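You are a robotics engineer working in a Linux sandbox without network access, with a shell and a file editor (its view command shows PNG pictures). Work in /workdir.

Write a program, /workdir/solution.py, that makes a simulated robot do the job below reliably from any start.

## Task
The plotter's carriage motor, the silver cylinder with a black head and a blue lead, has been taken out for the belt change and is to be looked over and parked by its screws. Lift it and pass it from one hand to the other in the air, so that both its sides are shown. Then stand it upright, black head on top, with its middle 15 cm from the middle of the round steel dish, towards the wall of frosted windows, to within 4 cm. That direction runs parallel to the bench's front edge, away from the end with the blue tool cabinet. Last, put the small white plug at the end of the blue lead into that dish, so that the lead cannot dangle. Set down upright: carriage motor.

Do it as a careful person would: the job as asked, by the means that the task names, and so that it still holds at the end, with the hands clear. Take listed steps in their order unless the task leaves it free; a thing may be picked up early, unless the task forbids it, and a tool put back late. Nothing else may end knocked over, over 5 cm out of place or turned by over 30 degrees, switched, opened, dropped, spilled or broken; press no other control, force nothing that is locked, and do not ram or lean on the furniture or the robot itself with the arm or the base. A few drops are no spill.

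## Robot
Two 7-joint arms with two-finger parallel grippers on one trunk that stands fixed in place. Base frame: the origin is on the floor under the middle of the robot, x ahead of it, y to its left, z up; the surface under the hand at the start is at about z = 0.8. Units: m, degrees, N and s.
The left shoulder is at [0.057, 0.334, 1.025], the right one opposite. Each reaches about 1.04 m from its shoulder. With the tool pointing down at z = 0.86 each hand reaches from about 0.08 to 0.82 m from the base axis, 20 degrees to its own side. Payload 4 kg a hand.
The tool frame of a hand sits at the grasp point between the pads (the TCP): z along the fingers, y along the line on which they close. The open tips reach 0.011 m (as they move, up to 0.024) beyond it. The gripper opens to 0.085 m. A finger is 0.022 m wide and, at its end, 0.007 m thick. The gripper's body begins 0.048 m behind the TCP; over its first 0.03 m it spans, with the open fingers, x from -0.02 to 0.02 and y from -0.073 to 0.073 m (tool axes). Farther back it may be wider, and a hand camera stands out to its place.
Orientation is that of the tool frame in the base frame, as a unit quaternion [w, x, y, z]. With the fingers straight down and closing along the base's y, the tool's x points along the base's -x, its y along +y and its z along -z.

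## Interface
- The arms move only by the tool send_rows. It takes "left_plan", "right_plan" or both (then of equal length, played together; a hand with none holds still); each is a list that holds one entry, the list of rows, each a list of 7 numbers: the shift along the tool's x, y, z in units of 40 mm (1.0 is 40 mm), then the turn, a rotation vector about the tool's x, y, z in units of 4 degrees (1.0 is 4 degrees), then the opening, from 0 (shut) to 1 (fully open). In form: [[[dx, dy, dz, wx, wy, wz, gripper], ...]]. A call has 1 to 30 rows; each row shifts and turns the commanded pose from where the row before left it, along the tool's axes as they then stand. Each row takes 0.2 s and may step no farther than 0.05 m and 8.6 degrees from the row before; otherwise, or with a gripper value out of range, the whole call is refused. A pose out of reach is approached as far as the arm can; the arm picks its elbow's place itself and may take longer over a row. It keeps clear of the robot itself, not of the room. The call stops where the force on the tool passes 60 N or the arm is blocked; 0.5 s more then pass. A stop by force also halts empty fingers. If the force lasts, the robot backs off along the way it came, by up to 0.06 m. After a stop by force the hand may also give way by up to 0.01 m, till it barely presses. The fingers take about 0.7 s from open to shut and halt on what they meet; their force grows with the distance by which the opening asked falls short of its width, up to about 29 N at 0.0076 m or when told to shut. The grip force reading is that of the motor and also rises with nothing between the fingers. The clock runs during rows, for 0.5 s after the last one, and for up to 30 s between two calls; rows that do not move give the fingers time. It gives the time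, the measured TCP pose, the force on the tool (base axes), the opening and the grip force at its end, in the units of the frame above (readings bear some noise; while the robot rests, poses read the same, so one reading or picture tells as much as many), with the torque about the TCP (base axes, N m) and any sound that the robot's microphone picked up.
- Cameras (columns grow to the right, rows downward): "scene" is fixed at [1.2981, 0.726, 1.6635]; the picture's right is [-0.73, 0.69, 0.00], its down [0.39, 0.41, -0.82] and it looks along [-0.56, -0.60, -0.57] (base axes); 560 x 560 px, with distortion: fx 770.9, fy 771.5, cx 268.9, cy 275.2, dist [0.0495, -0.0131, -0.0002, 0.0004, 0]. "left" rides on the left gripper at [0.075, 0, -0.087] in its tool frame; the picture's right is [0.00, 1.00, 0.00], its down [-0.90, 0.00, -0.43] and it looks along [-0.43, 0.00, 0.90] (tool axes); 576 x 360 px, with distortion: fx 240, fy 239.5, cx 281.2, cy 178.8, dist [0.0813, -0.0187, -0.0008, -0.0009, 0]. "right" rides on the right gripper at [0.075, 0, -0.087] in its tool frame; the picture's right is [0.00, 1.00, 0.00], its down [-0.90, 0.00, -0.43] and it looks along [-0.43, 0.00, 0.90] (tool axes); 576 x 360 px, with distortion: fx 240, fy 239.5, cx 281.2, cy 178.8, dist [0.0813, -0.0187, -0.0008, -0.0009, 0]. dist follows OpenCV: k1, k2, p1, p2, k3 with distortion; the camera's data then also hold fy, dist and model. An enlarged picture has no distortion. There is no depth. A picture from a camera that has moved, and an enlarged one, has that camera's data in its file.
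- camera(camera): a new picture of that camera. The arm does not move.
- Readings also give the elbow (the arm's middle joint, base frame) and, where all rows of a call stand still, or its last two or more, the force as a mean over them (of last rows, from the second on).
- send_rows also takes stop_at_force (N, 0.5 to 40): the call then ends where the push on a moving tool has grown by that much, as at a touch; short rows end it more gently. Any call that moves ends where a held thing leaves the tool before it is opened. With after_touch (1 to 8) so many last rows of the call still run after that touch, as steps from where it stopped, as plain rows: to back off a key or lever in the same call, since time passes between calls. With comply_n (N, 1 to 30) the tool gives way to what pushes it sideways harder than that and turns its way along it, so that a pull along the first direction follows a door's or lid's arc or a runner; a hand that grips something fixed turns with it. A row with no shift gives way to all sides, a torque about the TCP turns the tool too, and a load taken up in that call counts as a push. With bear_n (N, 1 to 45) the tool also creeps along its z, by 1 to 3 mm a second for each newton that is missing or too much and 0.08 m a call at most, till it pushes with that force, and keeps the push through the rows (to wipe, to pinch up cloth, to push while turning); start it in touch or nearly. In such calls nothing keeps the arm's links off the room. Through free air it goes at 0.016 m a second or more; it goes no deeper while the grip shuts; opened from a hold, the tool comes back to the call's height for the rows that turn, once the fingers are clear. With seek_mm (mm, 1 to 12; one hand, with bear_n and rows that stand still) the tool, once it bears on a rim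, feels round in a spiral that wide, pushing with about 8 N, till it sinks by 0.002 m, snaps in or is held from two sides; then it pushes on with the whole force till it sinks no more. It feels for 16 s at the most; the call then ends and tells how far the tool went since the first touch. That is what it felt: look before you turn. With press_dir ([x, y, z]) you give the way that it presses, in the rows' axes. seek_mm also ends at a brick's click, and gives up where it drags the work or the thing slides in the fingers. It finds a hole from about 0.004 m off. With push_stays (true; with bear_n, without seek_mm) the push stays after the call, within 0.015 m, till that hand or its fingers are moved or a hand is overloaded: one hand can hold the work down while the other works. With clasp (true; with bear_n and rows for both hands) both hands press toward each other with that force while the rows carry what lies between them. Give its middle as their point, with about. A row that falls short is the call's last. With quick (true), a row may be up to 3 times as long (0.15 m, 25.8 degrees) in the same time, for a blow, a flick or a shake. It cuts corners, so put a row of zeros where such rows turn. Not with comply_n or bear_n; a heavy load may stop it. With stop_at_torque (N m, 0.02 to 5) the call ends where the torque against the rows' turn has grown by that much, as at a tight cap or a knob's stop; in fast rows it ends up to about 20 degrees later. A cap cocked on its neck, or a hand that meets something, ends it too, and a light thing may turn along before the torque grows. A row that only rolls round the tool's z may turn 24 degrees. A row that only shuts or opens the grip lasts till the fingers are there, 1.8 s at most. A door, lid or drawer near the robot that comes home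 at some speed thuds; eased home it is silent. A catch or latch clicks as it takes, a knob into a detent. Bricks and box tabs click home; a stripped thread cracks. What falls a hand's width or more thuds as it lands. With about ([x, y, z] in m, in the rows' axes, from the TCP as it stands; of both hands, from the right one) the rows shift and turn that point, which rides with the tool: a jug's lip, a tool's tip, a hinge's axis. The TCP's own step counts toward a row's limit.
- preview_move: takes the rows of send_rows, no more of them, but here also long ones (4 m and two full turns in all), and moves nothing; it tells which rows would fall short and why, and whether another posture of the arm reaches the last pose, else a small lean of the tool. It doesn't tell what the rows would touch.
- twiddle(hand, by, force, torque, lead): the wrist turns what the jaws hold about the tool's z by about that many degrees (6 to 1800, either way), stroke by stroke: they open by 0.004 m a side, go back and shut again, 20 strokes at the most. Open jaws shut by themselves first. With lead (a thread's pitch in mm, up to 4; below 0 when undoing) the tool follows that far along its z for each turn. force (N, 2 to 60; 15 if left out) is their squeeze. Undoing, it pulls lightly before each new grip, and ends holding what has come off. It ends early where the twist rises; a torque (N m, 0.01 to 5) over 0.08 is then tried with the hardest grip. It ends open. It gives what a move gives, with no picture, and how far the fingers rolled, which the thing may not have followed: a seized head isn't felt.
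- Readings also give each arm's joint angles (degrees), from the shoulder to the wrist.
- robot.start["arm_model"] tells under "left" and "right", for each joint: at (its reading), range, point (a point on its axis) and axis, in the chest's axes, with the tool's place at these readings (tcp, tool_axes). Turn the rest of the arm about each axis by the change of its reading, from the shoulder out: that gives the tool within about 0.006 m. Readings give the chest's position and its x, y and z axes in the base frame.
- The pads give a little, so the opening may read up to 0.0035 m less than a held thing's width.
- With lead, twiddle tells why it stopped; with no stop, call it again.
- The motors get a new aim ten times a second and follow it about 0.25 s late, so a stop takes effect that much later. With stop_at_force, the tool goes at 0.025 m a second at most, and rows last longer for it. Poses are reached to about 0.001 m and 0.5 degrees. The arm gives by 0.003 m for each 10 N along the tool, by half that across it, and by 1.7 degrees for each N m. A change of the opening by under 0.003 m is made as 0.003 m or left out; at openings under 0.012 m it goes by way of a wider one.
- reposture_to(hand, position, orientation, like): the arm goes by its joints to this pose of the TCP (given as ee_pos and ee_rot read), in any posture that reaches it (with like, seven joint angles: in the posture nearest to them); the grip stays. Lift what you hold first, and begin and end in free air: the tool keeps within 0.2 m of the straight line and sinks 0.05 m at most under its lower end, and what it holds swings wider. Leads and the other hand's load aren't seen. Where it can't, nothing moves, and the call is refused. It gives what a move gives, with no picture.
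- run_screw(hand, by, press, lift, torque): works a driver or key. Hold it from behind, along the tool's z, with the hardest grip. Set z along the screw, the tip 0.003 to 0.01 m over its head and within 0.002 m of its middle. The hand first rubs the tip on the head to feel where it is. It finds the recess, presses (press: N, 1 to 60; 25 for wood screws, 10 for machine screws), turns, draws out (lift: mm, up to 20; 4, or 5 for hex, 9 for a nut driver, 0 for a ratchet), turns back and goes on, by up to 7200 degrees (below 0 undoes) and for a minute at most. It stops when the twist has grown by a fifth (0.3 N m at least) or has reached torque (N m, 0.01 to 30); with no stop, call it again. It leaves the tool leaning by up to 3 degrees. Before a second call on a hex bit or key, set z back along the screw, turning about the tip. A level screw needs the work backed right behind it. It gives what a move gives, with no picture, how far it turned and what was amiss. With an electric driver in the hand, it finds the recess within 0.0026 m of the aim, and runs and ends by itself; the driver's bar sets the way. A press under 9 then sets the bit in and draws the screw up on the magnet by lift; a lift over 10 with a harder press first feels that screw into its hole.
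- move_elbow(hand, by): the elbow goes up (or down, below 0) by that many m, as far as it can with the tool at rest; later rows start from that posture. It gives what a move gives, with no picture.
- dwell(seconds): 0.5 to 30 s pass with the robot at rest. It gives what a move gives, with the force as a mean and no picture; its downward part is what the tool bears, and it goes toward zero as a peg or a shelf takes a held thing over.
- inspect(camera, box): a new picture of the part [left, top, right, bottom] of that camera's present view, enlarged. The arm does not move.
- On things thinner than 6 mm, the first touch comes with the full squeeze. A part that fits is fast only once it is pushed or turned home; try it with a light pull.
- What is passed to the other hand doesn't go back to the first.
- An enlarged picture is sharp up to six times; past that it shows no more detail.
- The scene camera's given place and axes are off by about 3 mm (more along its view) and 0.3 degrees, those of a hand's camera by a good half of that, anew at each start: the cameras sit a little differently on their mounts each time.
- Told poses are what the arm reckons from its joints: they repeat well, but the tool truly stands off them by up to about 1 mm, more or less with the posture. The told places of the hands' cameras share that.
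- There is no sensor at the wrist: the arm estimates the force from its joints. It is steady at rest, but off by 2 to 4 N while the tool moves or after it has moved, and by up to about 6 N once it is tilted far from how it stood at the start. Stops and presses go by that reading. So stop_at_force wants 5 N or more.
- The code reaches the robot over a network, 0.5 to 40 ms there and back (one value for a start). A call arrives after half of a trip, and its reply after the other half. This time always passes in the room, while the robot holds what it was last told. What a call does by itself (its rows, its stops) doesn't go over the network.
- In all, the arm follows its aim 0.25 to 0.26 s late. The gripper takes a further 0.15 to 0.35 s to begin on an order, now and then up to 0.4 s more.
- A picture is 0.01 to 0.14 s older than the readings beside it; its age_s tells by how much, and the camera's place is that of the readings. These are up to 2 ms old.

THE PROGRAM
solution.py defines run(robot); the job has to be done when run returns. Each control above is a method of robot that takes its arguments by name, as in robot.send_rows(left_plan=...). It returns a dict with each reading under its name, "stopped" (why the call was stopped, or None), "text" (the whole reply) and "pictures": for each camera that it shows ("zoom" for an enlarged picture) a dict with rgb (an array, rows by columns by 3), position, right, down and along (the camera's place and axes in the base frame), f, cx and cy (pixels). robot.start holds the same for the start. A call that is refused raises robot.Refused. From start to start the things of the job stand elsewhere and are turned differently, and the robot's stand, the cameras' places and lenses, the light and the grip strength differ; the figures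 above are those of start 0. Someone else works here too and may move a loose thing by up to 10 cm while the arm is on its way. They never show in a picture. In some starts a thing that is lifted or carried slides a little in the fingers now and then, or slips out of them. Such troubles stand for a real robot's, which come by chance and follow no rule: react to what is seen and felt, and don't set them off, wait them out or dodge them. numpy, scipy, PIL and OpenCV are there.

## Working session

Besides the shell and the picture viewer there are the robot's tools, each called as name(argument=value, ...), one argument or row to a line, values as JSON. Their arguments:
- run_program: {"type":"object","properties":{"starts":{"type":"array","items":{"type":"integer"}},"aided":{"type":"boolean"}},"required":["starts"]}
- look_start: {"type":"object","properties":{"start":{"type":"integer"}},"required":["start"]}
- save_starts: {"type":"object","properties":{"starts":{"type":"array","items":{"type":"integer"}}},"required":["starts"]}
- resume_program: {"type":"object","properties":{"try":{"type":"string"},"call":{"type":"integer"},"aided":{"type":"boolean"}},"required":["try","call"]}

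Start 0 reads:
t: 0.0
left_ee_pos: [0.4818, 0.2519, 1.0404]
left_ee_rot: [0.0, 0.0, 1.0, 0.0]
left_ft_force: [0.0, 0.0, 0.0]
left_ft_torque: [0.0, 0.0, 0.0]
left_width: 0.0852
left_gripper_force: 0.0
left_joint angles: [-33.8, 37.8, -79.7, 85.5, 37.1, 87.2, 134.7]
left_elbow: [0.265, 0.4788, 1.3612]
right_ee_pos: [0.424, -0.1793, 1.1328]
right_ee_rot: [0.0, 0.001, 1.0, 0.0]
right_ft_force: [0.0, 0.0, 0.0]
right_ft_torque: [0.0, 0.0, 0.0]
right_width: 0.0852
right_gripper_force: 0.0
right_joint angles: [-3.8, 13.7, -35.0, 77.4, 7.8, 91.3, 149.8]
right_elbow: [0.155, -0.343, 1.434]
chest position: [0.0001, 0.0001, 1.0248]
chest axes: [[1.0, -0.0002, 0.0], [0.0002, 1.0, 0.0], [0.0, 0.0, 1.0]]
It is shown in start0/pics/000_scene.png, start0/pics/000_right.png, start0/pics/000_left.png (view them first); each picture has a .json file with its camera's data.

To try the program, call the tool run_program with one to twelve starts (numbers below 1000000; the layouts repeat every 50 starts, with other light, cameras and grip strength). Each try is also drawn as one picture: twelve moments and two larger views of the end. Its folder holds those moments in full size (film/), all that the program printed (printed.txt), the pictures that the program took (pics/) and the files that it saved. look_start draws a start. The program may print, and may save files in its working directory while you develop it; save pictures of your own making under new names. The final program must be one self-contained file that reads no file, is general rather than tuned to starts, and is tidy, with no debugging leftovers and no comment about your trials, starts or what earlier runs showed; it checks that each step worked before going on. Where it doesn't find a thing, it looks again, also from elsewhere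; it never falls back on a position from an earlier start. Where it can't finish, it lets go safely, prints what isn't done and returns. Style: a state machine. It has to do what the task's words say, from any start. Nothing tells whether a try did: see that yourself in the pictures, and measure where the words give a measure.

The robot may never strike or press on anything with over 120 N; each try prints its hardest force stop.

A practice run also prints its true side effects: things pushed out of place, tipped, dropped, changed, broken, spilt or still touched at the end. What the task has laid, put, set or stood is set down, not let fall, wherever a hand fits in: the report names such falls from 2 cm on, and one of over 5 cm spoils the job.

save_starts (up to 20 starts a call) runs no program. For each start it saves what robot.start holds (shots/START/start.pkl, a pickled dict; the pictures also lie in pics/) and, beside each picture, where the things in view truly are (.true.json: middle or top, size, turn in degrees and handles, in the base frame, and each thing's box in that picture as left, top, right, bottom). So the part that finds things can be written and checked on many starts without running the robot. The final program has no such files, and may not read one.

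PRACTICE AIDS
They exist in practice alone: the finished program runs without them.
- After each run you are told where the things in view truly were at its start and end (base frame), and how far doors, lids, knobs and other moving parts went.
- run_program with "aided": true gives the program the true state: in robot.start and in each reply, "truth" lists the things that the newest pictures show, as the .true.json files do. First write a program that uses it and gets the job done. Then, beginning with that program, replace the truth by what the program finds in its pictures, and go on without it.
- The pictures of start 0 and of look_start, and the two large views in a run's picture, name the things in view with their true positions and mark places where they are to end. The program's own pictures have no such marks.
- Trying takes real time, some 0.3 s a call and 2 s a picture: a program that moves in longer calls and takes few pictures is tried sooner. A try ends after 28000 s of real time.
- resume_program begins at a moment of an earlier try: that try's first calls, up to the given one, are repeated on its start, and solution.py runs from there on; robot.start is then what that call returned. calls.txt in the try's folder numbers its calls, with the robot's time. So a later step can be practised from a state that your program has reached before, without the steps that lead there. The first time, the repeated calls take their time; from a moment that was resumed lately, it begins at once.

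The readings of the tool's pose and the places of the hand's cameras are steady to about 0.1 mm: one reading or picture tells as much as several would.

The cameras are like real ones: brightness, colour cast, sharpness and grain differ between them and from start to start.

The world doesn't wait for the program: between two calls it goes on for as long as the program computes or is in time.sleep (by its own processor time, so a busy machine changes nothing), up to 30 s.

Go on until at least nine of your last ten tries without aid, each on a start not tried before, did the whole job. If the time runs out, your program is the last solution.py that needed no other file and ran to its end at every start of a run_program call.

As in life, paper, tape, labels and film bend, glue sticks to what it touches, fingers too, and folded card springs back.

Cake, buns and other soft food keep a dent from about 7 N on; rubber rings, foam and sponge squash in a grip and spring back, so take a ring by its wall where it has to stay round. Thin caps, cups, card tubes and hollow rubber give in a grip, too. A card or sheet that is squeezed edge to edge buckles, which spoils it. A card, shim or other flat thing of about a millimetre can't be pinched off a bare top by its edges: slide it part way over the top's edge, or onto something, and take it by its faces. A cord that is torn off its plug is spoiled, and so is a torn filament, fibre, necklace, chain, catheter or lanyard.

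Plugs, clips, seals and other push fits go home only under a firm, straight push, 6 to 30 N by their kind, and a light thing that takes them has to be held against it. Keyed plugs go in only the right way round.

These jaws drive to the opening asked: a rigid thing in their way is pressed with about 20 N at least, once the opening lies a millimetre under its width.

```bash
cd /workdir; ls -laR . | head -50; cat start0/pics/*.json; nproc; free -g; python3 -V; pip list 2>/dev/null
```

```text
.:
total 16
drwxr-xr-x  4 agent agent 4096 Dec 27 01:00 .
drwxr-xr-x 22 root  root  4096 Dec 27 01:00 ..
drwxr-xr-x  2 agent agent 4096 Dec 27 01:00 pics
drwxr-xr-x  3 agent agent 4096 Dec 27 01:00 start0

./pics:
total 8
drwxr-xr-x 2 agent agent 4096 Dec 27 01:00 .
drwxr-xr-x 4 agent agent 4096 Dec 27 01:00 ..

./start0:
total 12
drwxr-xr-x 3 agent agent 4096 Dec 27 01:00 .
drwxr-xr-x 4 agent agent 4096 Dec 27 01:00 ..
drwxr-xr-x 2 agent agent 4096 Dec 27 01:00 pics

./start0/pics:
total 1016
drwxr-xr-x 2 agent agent   4096 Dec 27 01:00 .
drwxr-xr-x 3 agent agent   4096 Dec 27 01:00 ..
-rw-r--r-- 1 agent agent    277 Jan  1  1970 000_left.json
-rw-r--r-- 1 agent agent 285648 Jan  1  1970 000_left.png
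-rw-r--r-- 1 agent agent    275 Jan  1  1970 000_right.json
-rw-r--r-- 1 agent agent 304765 Jan  1  1970 000_right.png
-rw-r--r-- 1 agent agent    274 Jan  1  1970 000_scene.json
-rw-r--r-- 1 agent agent 423937 Jan  1  1970 000_scene.png
{"position": [0.4071, 0.2522, 1.1273], "right": [0.0006, 1.0, -0.0004], "down": [0.9024, -0.0004, 0.4309], "along": [0.4309, -0.0006, -0.9024], "f": 240.0, "cx": 281.2, "cy": 178.8, "fy": 239.5, "dist": [0.0813, -0.0187, -0.0008, -0.0009, 0], "model": "radial", "age_s": 0.026}{"position": [0.3488, -0.1789, 1.221], "right": [0.0025, 1.0, 0.0006], "down": [0.9027, -0.0025, 0.4304], "along": [0.4304, -0.0005, -0.9027], "f": 240.0, "cx": 281.2, "cy": 178.8, "fy": 239.5, "dist": [0.0813, -0.0187, -0.0008, -0.0009, 0], "model": "radial", "age_s": 0.03}{"position": [1.2981, 0.726, 1.6635], "right": [-0.7272, 0.6865, 0.0], "down": [0.3905, 0.4137, -0.8224], "along": [-0.5646, -0.598, -0.5689], "f": 770.9, "cx": 268.9, "cy": 275.2, "fy": 771.5, "dist": [0.0495, -0.0131, -0.0002, 0.0004, 0], "model": "radial", "age_s": 0.08}2
               total        used        free      shared  buff/cache   available
Mem:               3           0           3           0           0           3
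Swap:              0           0           0
Python 3.13.15
```

View /workdir/start0/pics/000_scene.png

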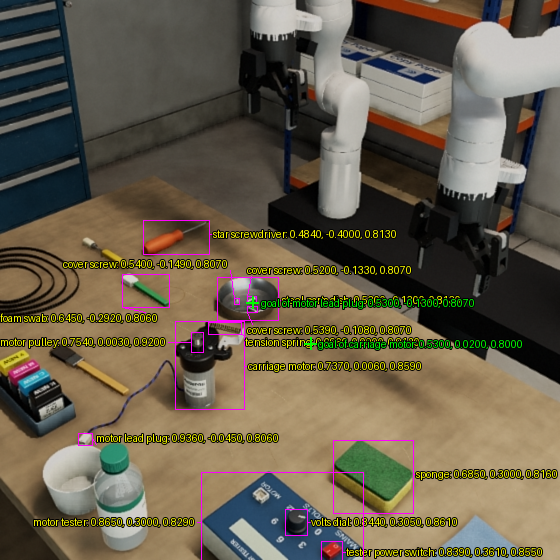

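View /workdir/start0/pics/000_right.png

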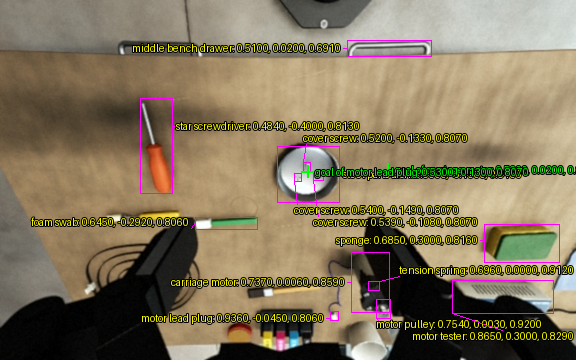

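View /workdir/start0/pics/000_left.png

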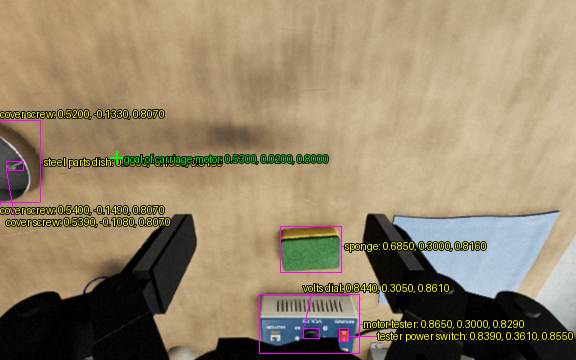

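save_starts(
  starts=[0,1,2,3,4,5,6,7,8,9,10,11,12,13,14,15,16,17,18,19],
)

```text
shots/0: start.pkl, pics/000_scene.true.json, pics/000_right.true.json, pics/000_left.true.json
shots/1: start.pkl, pics/000_scene.true.json, pics/000_right.true.json, pics/000_left.true.json
shots/2: start.pkl, pics/000_scene.true.json, pics/000_right.true.json, pics/000_left.true.json
shots/3: start.pkl, pics/000_scene.true.json, pics/000_right.true.json, pics/000_left.true.json
shots/4: start.pkl, pics/000_scene.true.json, pics/000_right.true.json, pics/000_left.true.json
shots/5: start.pkl, pics/000_scene.true.json, pics/000_right.true.json, pics/000_left.true.json
shots/6: start.pkl, pics/000_scene.true.json, pics/000_right.true.json, pics/000_left.true.json
shots/7: start.pkl, pics/000_scene.true.json, pics/000_right.true.json, pics/000_left.true.json
shots/8: start.pkl, pics/000_scene.true.json, pics/000_right.true.json, pics/000_left.true.json
shots/9: start.pkl, pics/000_scene.true.json, pics/000_right.true.json, pics/000_left.true.json
shots/10: start.pkl, pics/000_scene.true.json, pics/000_right.true.json, pics/000_left.true.json
shots/11: start.pkl, pics/000_scene.true.json, pics/000_right.true.json, pics/000_left.true.json
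shots/12: start.pkl, pics/000_scene.true.json, pics/000_right.true.json, pics/000_left.true.json
shots/13: start.pkl, pics/000_scene.true.json, pics/000_right.true.json, pics/000_left.true.json
shots/14: start.pkl, pics/000_scene.true.json, pics/000_right.true.json, pics/000_left.true.json
shots/15: start.pkl, pics/000_scene.true.json, pics/000_right.true.json, pics/000_left.true.json
shots/16: start.pkl, pics/000_scene.true.json, pics/000_right.true.json, pics/000_left.true.json
shots/17: start.pkl, pics/000_scene.true.json, pics/000_right.true.json, pics/000_left.true.json
shots/18: start.pkl, pics/000_scene.true.json, pics/000_right.true.json, pics/000_left.true.json
shots/19: start.pkl, pics/000_scene.true.json, pics/000_right.true.json, pics/000_left.true.json
```

```bash
cd /workdir; ls shots/0 shots/0/pics; cat shots/0/pics/000_scene.true.json; echo; python3 -c "
import pickle,pprint
d=pickle.load(open('shots/0/start.pkl','rb'))
for k,v in d.items():
    if k=='pictures':
        for c,p in v.items():
            print(c,{a:(b if a!='rgb' else b.shape) for a,b in p.items()})
    else: print(k,':',end=' ');pprint.pprint(v,width=200)
"; python3 -c "
import numpy,scipy,cv2,PIL;print(numpy.__version__,scipy.__version__,cv2.__version__,PIL.__version__)"; python3 -c "import matplotlib"; python3 -c "import sklearn"; python3 -c "import torch"; which gcc g++ cc
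```

```text
shots/0:
pics
start.pkl

shots/0/pics:
000_left.json
000_left.png
000_left.true.json
000_right.json
000_right.png
000_right.true.json
000_scene.json
000_scene.png
000_scene.true.json
{"time_s": 0.0, "things": [{"name": "carriage motor", "centre": [0.737, 0.006, 0.859], "size": [0.088, 0.085, 0.118], "yaw": 117.0, "tilt": 0, "foot_top_z": [0.8, 0.917], "box": [175, 321, 244, 409]}, {"name": "service bench", "top": [0.67, 0.02, 0.8], "size": [1.36, 0.64], "yaw": -90.0}, {"name": "motor lead plug", "centre": [0.936, -0.045, 0.806], "size": [0.012, 0.012, 0.018], "yaw": -63.0, "tilt": 92, "foot_top_z": [0.8, 0.812], "box": [78, 433, 92, 445]}, {"name": "steel parts dish", "centre": [0.53, -0.13, 0.813], "size": [0.112, 0.109, 0.027], "yaw": -90.0, "tilt": 0, "foot_top_z": [0.8, 0.827], "box": [217, 277, 278, 320]}, {"name": "sponge", "centre": [0.685, 0.3, 0.816], "corners": [[0.719, 0.258, 0.803], [0.711, 0.347, 0.803], [0.651, 0.342, 0.817], [0.659, 0.253, 0.829]], "top_z": 0.832, "box": [333, 440, 413, 513]}, {"name": "cover screw", "centre": [0.52, -0.133, 0.807], "size": [0.009, 0.009, 0.017], "yaw": -135.0, "tilt": 80, "foot_top_z": [0.8, 0.814], "box": [247, 296, 256, 303]}, {"name": "cover screw", "centre": [0.54, -0.149, 0.807], "size": [0.009, 0.009, 0.017], "yaw": 100.0, "tilt": 80, "foot_top_z": [0.8, 0.814], "box": [234, 298, 239, 304]}, {"name": "cover screw", "centre": [0.539, -0.108, 0.807], "size": [0.009, 0.009, 0.017], "yaw": -130.0, "tilt": 80, "foot_top_z": [0.8, 0.814], "box": [247, 306, 257, 312]}, {"name": "tension spring", "centre": [0.696, 0.0, 0.912], "size": [0.056, 0.01, 0.009], "yaw": 117.0, "tilt": 0, "foot_top_z": [0.908, 0.917], "box": [208, 322, 241, 334]}, {"name": "motor pulley", "centre": [0.754, 0.003, 0.92], "moves": "turns",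 "axis": [0.0, 0.0, 1.0], "pivot": [0.754, 0.003, 0.92], "now": 0.0, "shut_open": [0.0, 360.0], "box": [191, 332, 203, 352]}, {"name": "star screwdriver", "centre": [0.484, -0.4, 0.813], "size": [0.027, 0.027, 0.168], "yaw": -90.0, "tilt": 90, "foot_top_z": [0.8, 0.827], "box": [143, 220, 209, 254]}, {"name": "volts dial", "centre": [0.844, 0.305, 0.861], "handles": [[0.844, 0.305, 0.865]], "moves": "turns", "axis": [0.0, 0.0, -1.0], "pivot": [0.844, 0.305, 0.852], "now": 0.0, "shut_open": [0.0, 240.0], "box": [285, 509, 307, 535]}, {"name": "foam swab", "centre": [0.645, -0.292, 0.806], "size": [0.125, 0.02, 0.014], "yaw": -87.0, "tilt": 1, "foot_top_z": [0.798, 0.815], "box": [122, 274, 169, 307]}, {"name": "tester power switch", "centre": [0.839, 0.361, 0.855], "handles": [[0.839, 0.361, 0.859]], "moves": "turns", "axis": [0.0, 1.0, 0.0], "pivot": [0.84, 0.361, 0.852], "now": -12.0, "shut_open": [-12.0, 12.0], "box": [321, 541, 342, 560]}, {"name": "middle bench drawer", "centre": [0.51, 0.02, 0.691], "handles": [[0.322, 0.02, 0.705]], "moves": "slides", "axis": [-1.0, 0.0, 0.0], "now": 0.0, "shut_open": [0.0, 0.33]}, {"name": "motor tester", "centre": [0.865, 0.3, 0.829], "size": [0.17, 0.12, 0.059], "yaw": -90.0, "tilt": 0, "foot_top_z": [0.8, 0.859], "box": [201, 472, 363, 569]}]}
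stopped : None
text : ('t: 0.0\n'
 'left_ee_pos: [0.4818, 0.2519, 1.0404]\n'
 'left_ee_rot: [0.0, 0.0, 1.0, 0.0]\n'
 'left_ft_force: [0.0, 0.0, 0.0]\n'
 'left_ft_torque: [0.0, 0.0, 0.0]\n'
 'left_width: 0.0852\n'
 'left_gripper_force: 0.0\n'
 'left_joint angles: [-33.8, 37.8, -79.7, 85.5, 37.1, 87.2, 134.7]\n'
 'left_elbow: [0.265, 0.4788, 1.3612]\n'
 'right_ee_pos: [0.424, -0.1793, 1.1328]\n'
 'right_ee_rot: [0.0, 0.001, 1.0, 0.0]\n'
 'right_ft_force: [0.0, 0.0, 0.0]\n'
 'right_ft_torque: [0.0, 0.0, 0.0]\n'
 'right_width: 0.0852\n'
 'right_gripper_force: 0.0\n'
 'right_joint angles: [-3.8, 13.7, -35.0, 77.4, 7.8, 91.3, 149.8]\n'
 'right_elbow: [0.155, -0.343, 1.434]\n'
 'chest position: [0.0001, 0.0001, 1.0248]\n'
 'chest axes: [[1.0, -0.0002, 0.0], [0.0002, 1.0, 0.0], [0.0, 0.0, 1.0]]')
t : 0.0
left_ee_pos : [0.4818, 0.2519, 1.0404]
left_ee_rot : [0.0, 0.0, 1.0, 0.0]
left_ft_force : [0.0, 0.0, 0.0]
left_ft_torque : [0.0, 0.0, 0.0]
left_width : 0.0852
left_gripper_force : 0.0
left_joint angles : [-33.8, 37.8, -79.7, 85.5, 37.1, 87.2, 134.7]
left_elbow : [0.265, 0.4788, 1.3612]
right_ee_pos : [0.424, -0.1793, 1.1328]
right_ee_rot : [0.0, 0.001, 1.0, 0.0]
right_ft_force : [0.0, 0.0, 0.0]
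right_ft_torque : [0.0, 0.0, 0.0]
right_width : 0.0852
right_gripper_force : 0.0
right_joint angles : [-3.8, 13.7, -35.0, 77.4, 7.8, 91.3, 149.8]
right_elbow : [0.155, -0.343, 1.434]
chest position : [0.0001, 0.0001, 1.0248]
chest axes : [[1.0, -0.0002, 0.0], [0.0002, 1.0, 0.0], [0.0, 0.0, 1.0]]
scene {'position': array([1.2981, 0.726 , 1.6635]), 'right': array([-0.7272,  0.6865,  0.    ]), 'down': array([ 0.3905,  0.4137, -0.8224]), 'along': array([-0.5646, -0.598 , -0.5689]), 'f': 770.9, 'cx': 268.9, 'cy': 275.2, 'fy': 771.5, 'dist': array([ 0.0495, -0.0131, -0.0002,  0.0004,  0.    ]), 'model': 'radial', 'age_s': 0.08, 'rgb': (560, 560, 3)}
right {'position': array([ 0.3488, -0.1789,  1.221 ]), 'right': array([2.5e-03, 1.0e+00, 6.0e-04]), 'down': array([ 0.9027, -0.0025,  0.4304]), 'along': array([ 4.304e-01, -5.000e-04, -9.027e-01]), 'f': 240.0, 'cx': 281.2, 'cy': 178.8, 'fy': 239.5, 'dist': array([ 0.0813, -0.0187, -0.0008, -0.0009,  0.    ]), 'model': 'radial', 'age_s': 0.03, 'rgb': (360, 576, 3)}
left {'position': array([0.4071, 0.2522, 1.1273]), 'right': array([ 6.e-04,  1.e+00, -4.e-04]), 'down': array([ 9.024e-01, -4.000e-04,  4.309e-01]), 'along': array([ 4.309e-01, -6.000e-04, -9.024e-01]), 'f': 240.0, 'cx': 281.2, 'cy': 178.8, 'fy': 239.5, 'dist': array([ 0.0813, -0.0187, -0.0008, -0.0009,  0.    ]), 'model': 'radial', 'age_s': 0.026, 'rgb': (360, 576, 3)}
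arm_model : {'left': {'at': [-33.76, 37.81, -79.65, 85.51, 37.14, 87.21, 134.66],
          'axis': [[0.0, 0.0, -1.0], [-0.5557, 0.8314, 0.0], [0.5097, 0.3406, 0.7901], [0.5464, 0.5812, -0.6031], [0.7024, -0.7101, -0.048], [0.7109, 0.7032, 0.0], [0.0004, -0.0005, -1.0]],
          'point': [[0.06, 0.33, -0.1284], [0.057, 0.3345, 0.0], [0.1607, 0.4114, 0.1662], [0.2644, 0.4794, 0.3363], [0.4074, 0.3277, 0.3301], [0.4817, 0.2523, 0.325], [0.4816, 0.2521, 0.1576]],
          'range': [[-175.0, 175.0], [-126.0, 126.0], [-175.0, 175.0], [2.0, 145.0], [-175.0, 175.0], [-117.0, 117.0], [-175.0, 175.0]],
          'slides': [False, False, False, False, False, False, False],
          'tcp': [0.4817, 0.2521, 0.0155],
          'tool_axes': [[-1.0, -0.0005, -0.0004], [-0.0005, 1.0, -0.0005], [0.0004, -0.0005, -1.0]]},
 'right': {'at': [-3.83, 13.71, -34.95, 77.39, 7.79, 91.27, 149.76],
           'axis': [[0.0, 0.0, 1.0], [0.0668, 0.9978, 0.0], [-0.2365, 0.0158, -0.9715], [-0.5005, 0.855, 0.1358], [-0.8643, -0.5024, -0.0225], [-0.5025, 0.8646, 0.0004], [0.0, -0.0004, 1.0]],
           'point': [[0.06, -0.33, -0.1284],
                     [0.0596, -0.3354, 0.0],
                     [0.109, -0.3451, 0.2044],
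                     [0.1555, -0.3429, 0.4096],
                     [0.3325, -0.2328, 0.4152],
                     [0.424, -0.1794, 0.4176],
                     [0.4239, -0.1792, 0.2501]],
           'range': [[-175.0, 175.0], [-126.0, 126.0], [-175.0, 175.0], [2.0, 145.0], [-175.0, 175.0], [-117.0, 117.0], [-175.0, 175.0]],
           'slides': [False, False, False, False, False, False, False],
           'tcp': [0.4239, -0.1791, 0.1081],
           'tool_axes': [[-1.0, 0.0012, 0.0], [0.0012, 1.0, 0.0004], [0.0, 0.0004, -1.0]]}}
2.3.5 1.16.1 4.12.0 12.3.0Traceback (most recent call last):
  File "<string>", line 1, in <module>
    import matplotlib
ModuleNotFoundError: No module named 'matplotlib'
Traceback (most recent call last):
  File "<string>", line 1, in <module>
    import sklearn
ModuleNotFoundError: No module named 'sklearn'
Traceback (most recent call last):
  File "<string>", line 1, in <module>
    import torch
ModuleNotFoundError: No module named 'torch'
which: no gcc in (/usr/local/sbin:/usr/local/bin:/usr/sbin:/usr/bin:/sbin:/bin)
which: no g++ in (/usr/local/sbin:/usr/local/bin:/usr/sbin:/usr/bin:/sbin:/bin)
which: no cc in (/usr/local/sbin:/usr/local/bin:/usr/sbin:/usr/bin:/sbin:/bin)
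```

save_starts(
  starts=[20,21,22,23,24,25,26,27,28,29,30,31,32,33,34,35,36,37,38,39],
)

```text
shots/20: start.pkl, pics/000_scene.true.json, pics/000_right.true.json, pics/000_left.true.json
shots/21: start.pkl, pics/000_scene.true.json, pics/000_right.true.json, pics/000_left.true.json
shots/22: start.pkl, pics/000_scene.true.json, pics/000_right.true.json, pics/000_left.true.json
shots/23: start.pkl, pics/000_scene.true.json, pics/000_right.true.json, pics/000_left.true.json
shots/24: start.pkl, pics/000_scene.true.json, pics/000_right.true.json, pics/000_left.true.json
shots/25: start.pkl, pics/000_scene.true.json, pics/000_right.true.json, pics/000_left.true.json
shots/26: start.pkl, pics/000_scene.true.json, pics/000_right.true.json, pics/000_left.true.json
shots/27: start.pkl, pics/000_scene.true.json, pics/000_right.true.json, pics/000_left.true.json
shots/28: start.pkl, pics/000_scene.true.json, pics/000_right.true.json, pics/000_left.true.json
shots/29: start.pkl, pics/000_scene.true.json, pics/000_right.true.json, pics/000_left.true.json
shots/30: start.pkl, pics/000_scene.true.json, pics/000_right.true.json, pics/000_left.true.json
shots/31: start.pkl, pics/000_scene.true.json, pics/000_right.true.json, pics/000_left.true.json
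shots/32: start.pkl, pics/000_scene.true.json, pics/000_right.true.json, pics/000_left.true.json
shots/33: start.pkl, pics/000_scene.true.json, pics/000_right.true.json, pics/000_left.true.json
shots/34: start.pkl, pics/000_scene.true.json, pics/000_right.true.json, pics/000_left.true.json
shots/35: start.pkl, pics/000_scene.true.json, pics/000_right.true.json, pics/000_left.true.json
shots/36: start.pkl, pics/000_scene.true.json, pics/000_right.true.json, pics/000_left.true.json
shots/37: start.pkl, pics/000_scene.true.json, pics/000_right.true.json, pics/000_left.true.json
shots/38: start.pkl, pics/000_scene.true.json, pics/000_right.true.json, pics/000_left.true.json
shots/39: start.pkl, pics/000_scene.true.json, pics/000_right.true.json, pics/000_left.true.json
```

```bash
cd /workdir; mkdir -p dev view; cat > dev/common.py <<'E'
import pickle, json, numpy as np, cv2, glob, os
def load(s): return pickle.load(open(f'/workdir/shots/{s}/start.pkl','rb'))
def truth(s):
    out={}
    for c in ('scene','right','left'):
        for t in json.load(open(f'/workdir/shots/{s}/pics/000_{c}.true.json'))['things']:
            out.setdefault(t['name'],t)
    return out
def save(name,rgb): cv2.imwrite(f'/workdir/view/{name}.png',np.ascontiguousarray(rgb[...,::-1]))
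def grid(ims,n):
    h=max(i.shape[0] for i in ims);w=max(i.shape[1] for i in ims)
    rows=(len(ims)+n-1)//n
    g=np.zeros((rows*h,n*w,3),np.uint8)
    for k,i in enumerate(ims):
        g[k//n*h:k//n*h+i.shape[0],k%n*w:k%n*w+i.shape[1]]=i
    return g
E
cd dev; python3 -c "
from common import *
for s in range(40):
    t=truth(s);d=load(s)
    m=t.get('carriage motor');p=t.get('motor lead plug');di=t.get('steel parts dish');b=t['service bench'];pu=t.get('motor pulley');sp=t.get('tension spring')
    print(s,'M',m['centre'],m['yaw'],m['tilt'],'P',p and (p['centre'],p['yaw']),'D',di and di['centre'],'B',b['top'],b['yaw'])
for s in range(40):
    d=load(s);print(s,d['left_ee_pos'],d['right_ee_pos'],d['left_ee_rot'],d['right_ee_rot'],d['chest position'],d['pictures']['scene']['position'],d['pictures']['scene']['along'],d['pictures']['scene']['f'],d['pictures']['left']['f'])
save('g0',grid([load(s)['pictures']['scene']['rgb'] for s in range(9)],3))
"
```

```text
0 M [0.737, 0.006, 0.859] 117.0 0 P ([0.936, -0.045, 0.806], -63.0) D [0.53, -0.13, 0.813] B [0.67, 0.02, 0.8] -90.0
1 M [0.751, -0.034, 0.859] -42.0 0 P ([0.547, -0.06, 0.806], 138.0) D [0.58, -0.13, 0.813] B [0.72, 0.02, 0.8] -90.0
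2 M [0.651, 0.084, 0.859] 96.0 0 P ([0.819, -0.035, 0.806], -84.0) D [0.58, -0.18, 0.813] B [0.72, -0.03, 0.8] -90.0
3 M [0.861, 0.057, 0.859] 49.0 0 P ([0.888, -0.147, 0.806], -132.0) D [0.63, -0.08, 0.813] B [0.77, 0.07, 0.8] -90.0
4 M [0.62, 0.01, 0.859] -88.0 0 P ([0.46, 0.139, 0.806], 92.0) D [0.53, -0.13, 0.813] B [0.67, 0.02, 0.8] -90.0
5 M [0.666, 0.134, 0.859] 117.0 0 P ([0.865, 0.083, 0.806], -63.0) D [0.58, -0.13, 0.813] B [0.72, 0.02, 0.8] -90.0
6 M [0.812, -0.049, 0.859] 167.0 0 P ([0.978, 0.073, 0.806], -13.0) D [0.63, -0.13, 0.813] B [0.77, 0.02, 0.8] -90.0
7 M [0.768, 0.019, 0.859] -139.0 0 P ([0.769, 0.225, 0.806], 41.0) D [0.58, -0.13, 0.813] B [0.72, 0.02, 0.8] -90.0
8 M [0.853, 0.1, 0.859] 70.0 0 P ([0.799, 0.175, 0.806], 90.0) D [0.63, -0.08, 0.813] B [0.77, 0.07, 0.8] -90.0
9 M [0.783, -0.129, 0.859] 10.0 0 P ([0.678, -0.306, 0.806], -170.0) D [0.58, -0.18, 0.813] B [0.72, -0.03, 0.8] -90.0
10 M [0.734, -0.002, 0.859] 13.0 0 P ([0.799, 0.125, 0.806], 90.0) D [0.63, -0.13, 0.813] B [0.77, 0.02, 0.8] -90.0
11 M [0.772, -0.091, 0.859] 173.0 0 P ([0.925, 0.048, 0.806], -7.0) D [0.58, -0.13, 0.813] B [0.72, 0.02, 0.8] -90.0
12 M [0.758, -0.033, 0.859] 122.0 0 P ([0.961, -0.066, 0.806], -58.0) D [0.58, -0.13, 0.813] B [0.72, 0.02, 0.8] -90.0
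13 M [0.677, 0.002, 0.859] -2.0 0 P ([0.749, 0.075, 0.806], 90.0) D [0.58, -0.18, 0.813] B [0.72, -0.03, 0.8] -90.0
14 M [0.793, -0.017, 0.859] 75.0 0 P ([0.749, 0.125, 0.806], 90.0) D [0.58, -0.13, 0.813] B [0.72, 0.02, 0.8] -90.0
15 M [0.631, 0.028, 0.859] -125.0 0 P ([0.583, 0.228, 0.806], 55.0) D [0.53, -0.13, 0.813] B [0.67, 0.02, 0.8] -90.0
16 M [0.659, -0.023, 0.859] 70.0 0 P ([0.759, -0.203, 0.806], -110.0) D [0.53, -0.13, 0.813] B [0.67, 0.02, 0.8] -90.0
17 M [0.794, -0.049, 0.859] 173.0 0 P ([0.948, 0.089, 0.806], -7.0) D [0.58, -0.08, 0.813] B [0.72, 0.07, 0.8] -90.0
18 M [0.73, -0.031, 0.859] -58.0 0 P ([0.527, 0.001, 0.806], 122.0) D [0.58, -0.08, 0.813] B [0.72, 0.07, 0.8] -90.0
19 M [0.836, 0.03, 0.859] 129.0 0 P ([1.042, 0.024, 0.806], -51.0) D [0.63, -0.13, 0.813] B [0.77, 0.02, 0.8] -90.0
20 M [0.652, -0.079, 0.859] -102.0 0 P ([0.528, 0.085, 0.806], 78.0) D [0.53, -0.13, 0.813] B [0.67, 0.02, 0.8] -90.0
21 M [0.729, -0.049, 0.859] 175.0 0 P ([0.878, 0.093, 0.806], -7.0) D [0.58, -0.08, 0.813] B [0.72, 0.07, 0.8] -90.0
22 M [0.759, -0.023, 0.859] 161.0 0 P ([0.937, 0.08, 0.806], -19.0) D [0.58, -0.13, 0.813] B [0.72, 0.02, 0.8] -90.0
23 M [0.583, 0.15, 0.859] 108.0 0 P ([0.772, 0.068, 0.806], -72.0) D [0.53, -0.13, 0.813] B [0.67, 0.02, 0.8] -90.0
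24 M [0.582, 0.145, 0.859] 95.0 0 P ([0.749, 0.024, 0.806], -85.0) D [0.53, -0.13, 0.813] B [0.67, 0.02, 0.8] -90.0
25 M [0.772, 0.1, 0.859] -18.0 0 P ([0.595, -0.005, 0.806], 162.0) D [0.53, -0.08, 0.813] B [0.67, 0.07, 0.8] -90.0
26 M [0.699, 0.03, 0.859] 64.0 0 P ([0.779, -0.16, 0.806], -116.0) D [0.58, -0.13, 0.813] B [0.72, 0.02, 0.8] -90.0
27 M [0.729, -0.022, 0.859] -90.0 0 P ([0.572, 0.112, 0.806], 90.0) D [0.53, -0.08, 0.813] B [0.67, 0.07, 0.8] -90.0
28 M [0.759, 0.001, 0.859] 179.0 0 P ([0.896, 0.154, 0.806], -1.0) D [0.58, -0.18, 0.813] B [0.72, -0.03, 0.8] -90.0
29 M [0.728, -0.064, 0.859] 65.0 0 P ([0.81, -0.253, 0.806], -116.0) D [0.53, -0.13, 0.813] B [0.67, 0.02, 0.8] -90.0
30 M [0.824, 0.018, 0.859] 70.0 0 P ([0.923, -0.163, 0.806], -110.0) D [0.63, -0.08, 0.813] B [0.77, 0.07, 0.8] -90.0
31 M [0.847, -0.063, 0.859] -130.0 0 P ([0.816, 0.14, 0.806], 49.0) D [0.63, -0.13, 0.813] B [0.77, 0.02, 0.8] -90.0
32 M [0.787, -0.006, 0.859] 147.0 0 P ([0.985, 0.052, 0.806], -33.0) D [0.63, -0.13, 0.813] B [0.77, 0.02, 0.8] -90.0
33 M [0.8, -0.031, 0.859] -163.0 0 P ([0.885, 0.157, 0.806], 17.0) D [0.63, -0.18, 0.813] B [0.77, -0.03, 0.8] -90.0
34 M [0.719, 0.038, 0.859] -135.0 0 P ([0.706, 0.243, 0.806], 44.0) D [0.58, -0.08, 0.813] B [0.72, 0.07, 0.8] -90.0
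35 M [0.819, 0.026, 0.859] 93.0 0 P ([0.749, 0.175, 0.806], 90.0) D [0.58, -0.08, 0.813] B [0.72, 0.07, 0.8] -90.0
36 M [0.749, -0.007, 0.859] -88.0 0 P ([0.589, 0.123, 0.806], 92.0) D [0.58, -0.13, 0.813] B [0.72, 0.02, 0.8] -90.0
37 M [0.792, -0.013, 0.859] 107.0 0 P ([0.749, 0.125, 0.806], 90.0) D [0.58, -0.13, 0.813] B [0.72, 0.02, 0.8] -90.0
38 M [0.855, 0.016, 0.859] 13.0 0 P ([0.758, -0.166, 0.806], -167.0) D [0.63, -0.13, 0.813] B [0.77, 0.02, 0.8] -90.0
39 M [0.864, 0.023, 0.859] 85.0 0 P ([1.006, -0.126, 0.806], -95.0) D [0.63, -0.13, 0.813] B [0.77, 0.02, 0.8] -90.0
0 [0.4818, 0.2519, 1.0404] [0.424, -0.1793, 1.1328] [0.0, 0.0, 1.0, 0.0] [0.0, 0.001, 1.0, 0.0] [0.0001, 0.0001, 1.0248] [1.2981 0.726  1.6635] [-0.5646 -0.598  -0.5689] 770.9 240.0
1 [0.4359, 0.1475, 1.105] [0.4828, -0.2498, 1.0702] [0.0, 0.0, 1.0, 0.0] [0.001, -0.001, 1.0, 0.001] [-0.0, -0.0001, 1.0247] [0.8511 0.4307 1.4526] [-0.3868 -0.6148 -0.6874] 634.7 240.0
2 [0.4302, 0.1624, 1.1319] [0.4321, -0.1562, 1.1333] [0.001, 0.0, 1.0, 0.0] [0.0, 0.001, 1.0, 0.0] [-0.0, 0.0001, 1.0248] [0.9793 0.2618 1.554 ] [-0.553  -0.3181 -0.7701] 651.1 240.0
3 [0.4372, 0.1431, 1.1121] [0.4211, -0.1857, 1.1473] [0.0, -0.001, 1.0, 0.0] [0.0, 0.001, 1.0, 0.0] [-0.0001, -0.0, 1.0249] [ 0.8    -0.5295  1.5541] [-0.2287  0.6205 -0.7501] 563.7 240.0
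4 [0.4795, 0.2547, 1.0708] [0.4193, -0.1887, 1.1297] [0.0, -0.001, 1.0, 0.0] [0.0, 0.0, 1.0, 0.0] [-0.0, -0.0001, 1.0248] [0.7887 0.6035 1.3582] [-0.3748 -0.7767 -0.5062] 770.9 240.0
5 [0.4085, 0.2108, 1.1435] [0.444, -0.1191, 1.1081] [0.001, 0.0, 1.0, 0.0] [0.0, 0.0, 1.0, 0.0] [0.0, 0.0001, 1.025] [ 0.7494 -0.6307  1.4131] [-0.2472  0.7884 -0.5633] 578.2 240.0
6 [0.4288, 0.1653, 1.0716] [0.5061, -0.1991, 1.051] [-0.001, -0.001, 1.0, 0.0] [0.001, 0.0, 1.0, 0.001] [0.0001, -0.0, 1.0247] [1.2287 0.2298 1.5215] [-0.6508 -0.2366 -0.7214] 552.2 240.0
7 [0.4185, 0.1909, 1.1009] [0.4393, -0.1363, 1.0628] [0.0, 0.0, 1.0, 0.0] [0.0, 0.0, 1.0, 0.0] [0.0001, 0.0002, 1.0249] [0.9741 0.5554 1.3859] [-0.4858 -0.6444 -0.5906] 610.9 240.0
8 [0.4761, 0.2615, 1.0445] [0.4447, -0.1162, 1.1256] [0.0, 0.0, 1.0, 0.0] [0.0, 0.0, 1.0, 0.0] [0.0001, -0.0001, 1.0247] [0.6925 0.7323 1.389 ] [-0.0536 -0.8531 -0.519 ] 713.3 240.0
9 [0.3669, 0.0809, 1.1451] [0.4575, -0.2922, 1.0602] [0.0, 0.001, 1.0, 0.0] [0.0, 0.0, 1.0, 0.001] [0.0, -0.0002, 1.0248] [ 0.9017 -0.6254  1.495 ] [-0.4137  0.6263 -0.6607] 618.9 240.0
10 [0.4364, 0.1435, 1.1326] [0.4126, -0.203, 1.1063] [0.0, 0.001, 1.0, 0.0] [0.0, 0.0, 1.0, 0.0] [0.0001, -0.0001, 1.0248] [ 1.1752 -0.3622  1.3438] [-0.7418  0.4578 -0.49  ] 632.6 240.0
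11 [0.3577, 0.1187, 1.1482] [0.4301, -0.1636, 1.0777] [0.001, 0.0, 1.0, 0.001] [0.001, 0.0, 1.0, 0.001] [0.0001, 0.0001, 1.0249] [ 1.3685 -0.7065  1.5442] [-0.6327  0.6014 -0.4878] 770.9 240.0
12 [0.417, 0.1937, 1.1018] [0.4786, -0.2563, 1.0548] [0.0, 0.0, 1.0, 0.0] [0.0, -0.001, 1.0, 0.0] [0.0, 0.0001, 1.0248] [0.9999 0.553  1.4319] [-0.4587 -0.69   -0.5599] 542.6 240.0
13 [0.4389, 0.1388, 1.051] [0.4255, -0.1756, 1.1421] [-0.001, 0.0, 1.0, 0.0] [0.001, 0.001, 1.0, 0.001] [-0.0001, 0.0001, 1.0249] [ 1.115  -0.2765  1.4074] [-0.7286  0.3379 -0.5957] 766.8 240.0
14 [0.4136, 0.2007, 1.1251] [0.4138, -0.2013, 1.1183] [-0.001, -0.001, 1.0, -0.003] [0.002, 0.0, 1.0, 0.001] [0.0001, 0.0001, 1.0246] [0.7834 0.6252 1.3743] [-0.2762 -0.7971 -0.537 ] 606.6 240.0
15 [0.4946, 0.224, 1.065] [0.4987, -0.2155, 1.0609] [-0.001, 0.0, 1.0, -0.001] [0.0, 0.0, 1.0, 0.0] [0.0001, 0.0001, 1.0248] [0.9789 0.3176 1.4531] [-0.6468 -0.3841 -0.6589] 654.8 240.0
16 [0.4415, 0.129, 1.0917] [0.4492, -0.3044, 1.0406] [0.0, 0.0, 1.0, 0.0] [-0.001, -0.001, 1.0, 0.001] [-0.0, -0.0, 1.0247] [ 0.9007 -0.3809  1.5898] [-0.4857  0.3208 -0.8131] 578.4 240.0
17 [0.4665, 0.2779, 1.0493] [0.4156, -0.197, 1.0842] [-0.001, 0.0, 1.0, 0.0] [0.0, 0.0, 1.0, 0.002] [-0.0001, -0.0001, 1.0249] [1.0498 0.5255 1.4855] [-0.5218 -0.5433 -0.6577] 637.1 240.0
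18 [0.5081, 0.1924, 1.0397] [0.4356, -0.1474, 1.068] [0.0, 0.0, 1.0, 0.0] [0.0, 0.001, 1.0, 0.001] [-0.0001, 0.0001, 1.0249] [0.9233 0.2342 1.5806] [-0.4773 -0.3032 -0.8248] 598.8 240.0
19 [0.4176, 0.1905, 1.0716] [0.3604, -0.108, 1.1446] [-0.001, 0.001, 1.0, 0.001] [0.0, 0.0, 1.0, 0.0] [0.0001, -0.0, 1.0248] [1.0735 0.576  1.4873] [-0.4579 -0.6492 -0.6073] 568.4 240.0
20 [0.4419, 0.1272, 1.0638] [0.4238, -0.1783, 1.1477] [0.0, -0.001, 1.0, -0.001] [0.001, 0.0, 1.0, 0.0] [0.0, 0.0, 1.0247] [0.8794 0.2236 1.5542] [-0.4934 -0.3396 -0.8008] 603.1 240.0
21 [0.4107, 0.207, 1.1303] [0.4366, -0.1443, 1.0856] [-0.001, -0.001, 1.0, 0.001] [0.0, 0.0, 1.0, 0.0] [0.0001, 0.0002, 1.0247] [1.1298 0.027  1.5607] [-0.6329  0.0154 -0.7741] 575.6 240.0
22 [0.4052, 0.2175, 1.1401] [0.4167, -0.1941, 1.1023] [0.0, 0.0, 1.0, 0.0] [0.0, 0.0, 1.0, 0.001] [0.0, 0.0001, 1.0249] [1.0808 0.2689 1.609 ] [-0.5538 -0.2295 -0.8004] 532.6 240.0
23 [0.4037, 0.2204, 1.1176] [0.4407, -0.1317, 1.1385] [0.001, 0.0, 1.0, 0.0] [0.0, 0.0, 1.0, 0.0] [-0.0001, 0.0, 1.0248] [ 0.9575 -0.4933  1.3784] [-0.5746  0.616  -0.5388] 645.7 240.0
24 [0.4729, 0.2677, 1.0559] [0.4342, -0.1515, 1.0938] [0.001, 0.0, 1.0, 0.001] [0.0, 0.0, 1.0, 0.0] [0.0, 0.0002, 1.0246] [ 0.7224 -0.5252  1.4718] [-0.3095  0.6548 -0.6895] 593.2 240.0
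25 [0.4776, 0.2584, 1.0449] [0.3647, -0.0924, 1.1369] [-0.001, 0.0, 1.0, 0.0] [0.0, 0.0, 1.0, 0.0] [0.0002, -0.0001, 1.0247] [ 0.9844 -0.2405  1.5704] [-0.5536  0.3408 -0.7599] 716.9 240.0
26 [0.421, 0.1829, 1.1228] [0.4958, -0.2222, 1.0487] [0.0, 0.001, 1.0, 0.0] [0.001, 0.0, 1.0, 0.0] [-0.0, 0.0001, 1.0248] [0.8248 0.6088 1.3464] [-0.3592 -0.7921 -0.4936] 692.4 240.0
27 [0.3964, 0.2332, 1.1021] [0.4184, -0.1904, 1.137] [0.0, -0.001, 1.0, 0.0] [0.0, 0.0, 1.0, 0.0] [0.0002, 0.0001, 1.0248] [0.745  0.3944 1.5912] [-0.3163 -0.4953 -0.8091] 615.9 240.0
28 [0.3555, 0.1234, 1.1477] [0.4993, -0.2154, 1.0553] [0.0, 0.0, 1.0, 0.0] [0.001, 0.001, 1.0, 0.0] [-0.0001, -0.0001, 1.0246] [1.1753 0.1292 1.5708] [-0.6335 -0.1591 -0.7572] 555.1 240.0
29 [0.4516, 0.085, 1.0891] [0.3916, -0.2408, 1.1396] [0.0, 0.0, 1.0, 0.0] [0.0, 0.0, 1.0, 0.0] [0.0002, 0.0001, 1.0248] [1.176  0.1295 1.4547] [-0.7359 -0.3207 -0.5963] 690.4 240.0
30 [0.4441, 0.1209, 1.04] [0.4094, -0.2091, 1.0857] [0.001, 0.0, 1.0, -0.001] [0.0, 0.0, 1.0, 0.001] [0.0001, 0.0002, 1.0248] [ 0.9057 -0.6294  1.4652] [-0.3294  0.6807 -0.6543] 588.0 240.0
31 [0.4237, 0.1775, 1.1156] [0.4272, -0.1696, 1.1356] [0.0, 0.001, 1.0, 0.0] [0.001, 0.0, 1.0, 0.0] [-0.0002, 0.0, 1.0246] [1.0763 0.2488 1.5623] [-0.5688 -0.3159 -0.7594] 596.5 240.0
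32 [0.4213, 0.184, 1.1323] [0.4809, -0.2535, 1.0588] [0.001, 0.0, 1.0, 0.0] [0.0, 0.003, 1.0, 0.003] [-0.0, 0.0, 1.0248] [ 1.2495 -0.2379  1.5511] [-0.6692  0.2183 -0.7103] 585.9 240.0
33 [0.4254, 0.176, 1.0792] [0.4661, -0.2799, 1.0991] [0.001, 0.0, 1.0, 0.0] [0.001, 0.0, 1.0, 0.001] [0.0001, 0.0, 1.0249] [1.1619 0.1869 1.5606] [-0.6209 -0.2051 -0.7566] 571.9 240.0
34 [0.3916, 0.241, 1.1125] [0.4427, -0.125, 1.0592] [0.0, 0.001, 1.0, 0.0] [0.0, 0.0, 1.0, 0.0] [0.0, 0.0001, 1.0248] [0.7568 0.6334 1.4266] [-0.284  -0.7183 -0.6351] 639.0 240.0
35 [0.4934, 0.2273, 1.0637] [0.4325, -0.1548, 1.0625] [0.0, 0.0, 1.0, 0.0] [0.0, -0.001, 1.0, 0.0] [-0.0001, 0.0, 1.0245] [ 1.0702 -0.1765  1.5546] [-0.592   0.2586 -0.7633] 657.7 240.0
36 [0.4122, 0.2033, 1.1413] [0.4809, -0.2538, 1.0751] [-0.001, 0.001, 1.0, -0.001] [0.0, 0.001, 1.0, 0.001] [0.0001, 0.0, 1.0249] [0.7624 0.4804 1.5213] [-0.3045 -0.6186 -0.7243] 640.6 240.0
37 [0.4331, 0.1545, 1.0999] [0.4296, -0.1631, 1.0852] [0.0, 0.0, 1.0, 0.0] [0.0, 0.0, 1.0, 0.0] [-0.0, 0.0001, 1.0248] [ 0.8494 -0.3716  1.5986] [-0.355   0.4782 -0.8033] 697.0 240.0
38 [0.4067, 0.2158, 1.1246] [0.429, -0.1672, 1.1301] [0.0, 0.0, 1.0, 0.001] [0.002, 0.001, 1.0, 0.002] [-0.0002, -0.0, 1.0249] [0.9588 0.3427 1.6302] [-0.4695 -0.3837 -0.7952] 628.7 240.0
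39 [0.4332, 0.1547, 1.0851] [0.4126, -0.2025, 1.1343] [-0.001, 0.0, 1.0, 0.0] [0.0, 0.0, 1.0, 0.0] [0.0001, 0.0001, 1.0248] [ 0.9982 -0.4007  1.6532] [-0.3976  0.3709 -0.8392] 563.5 240.0
```

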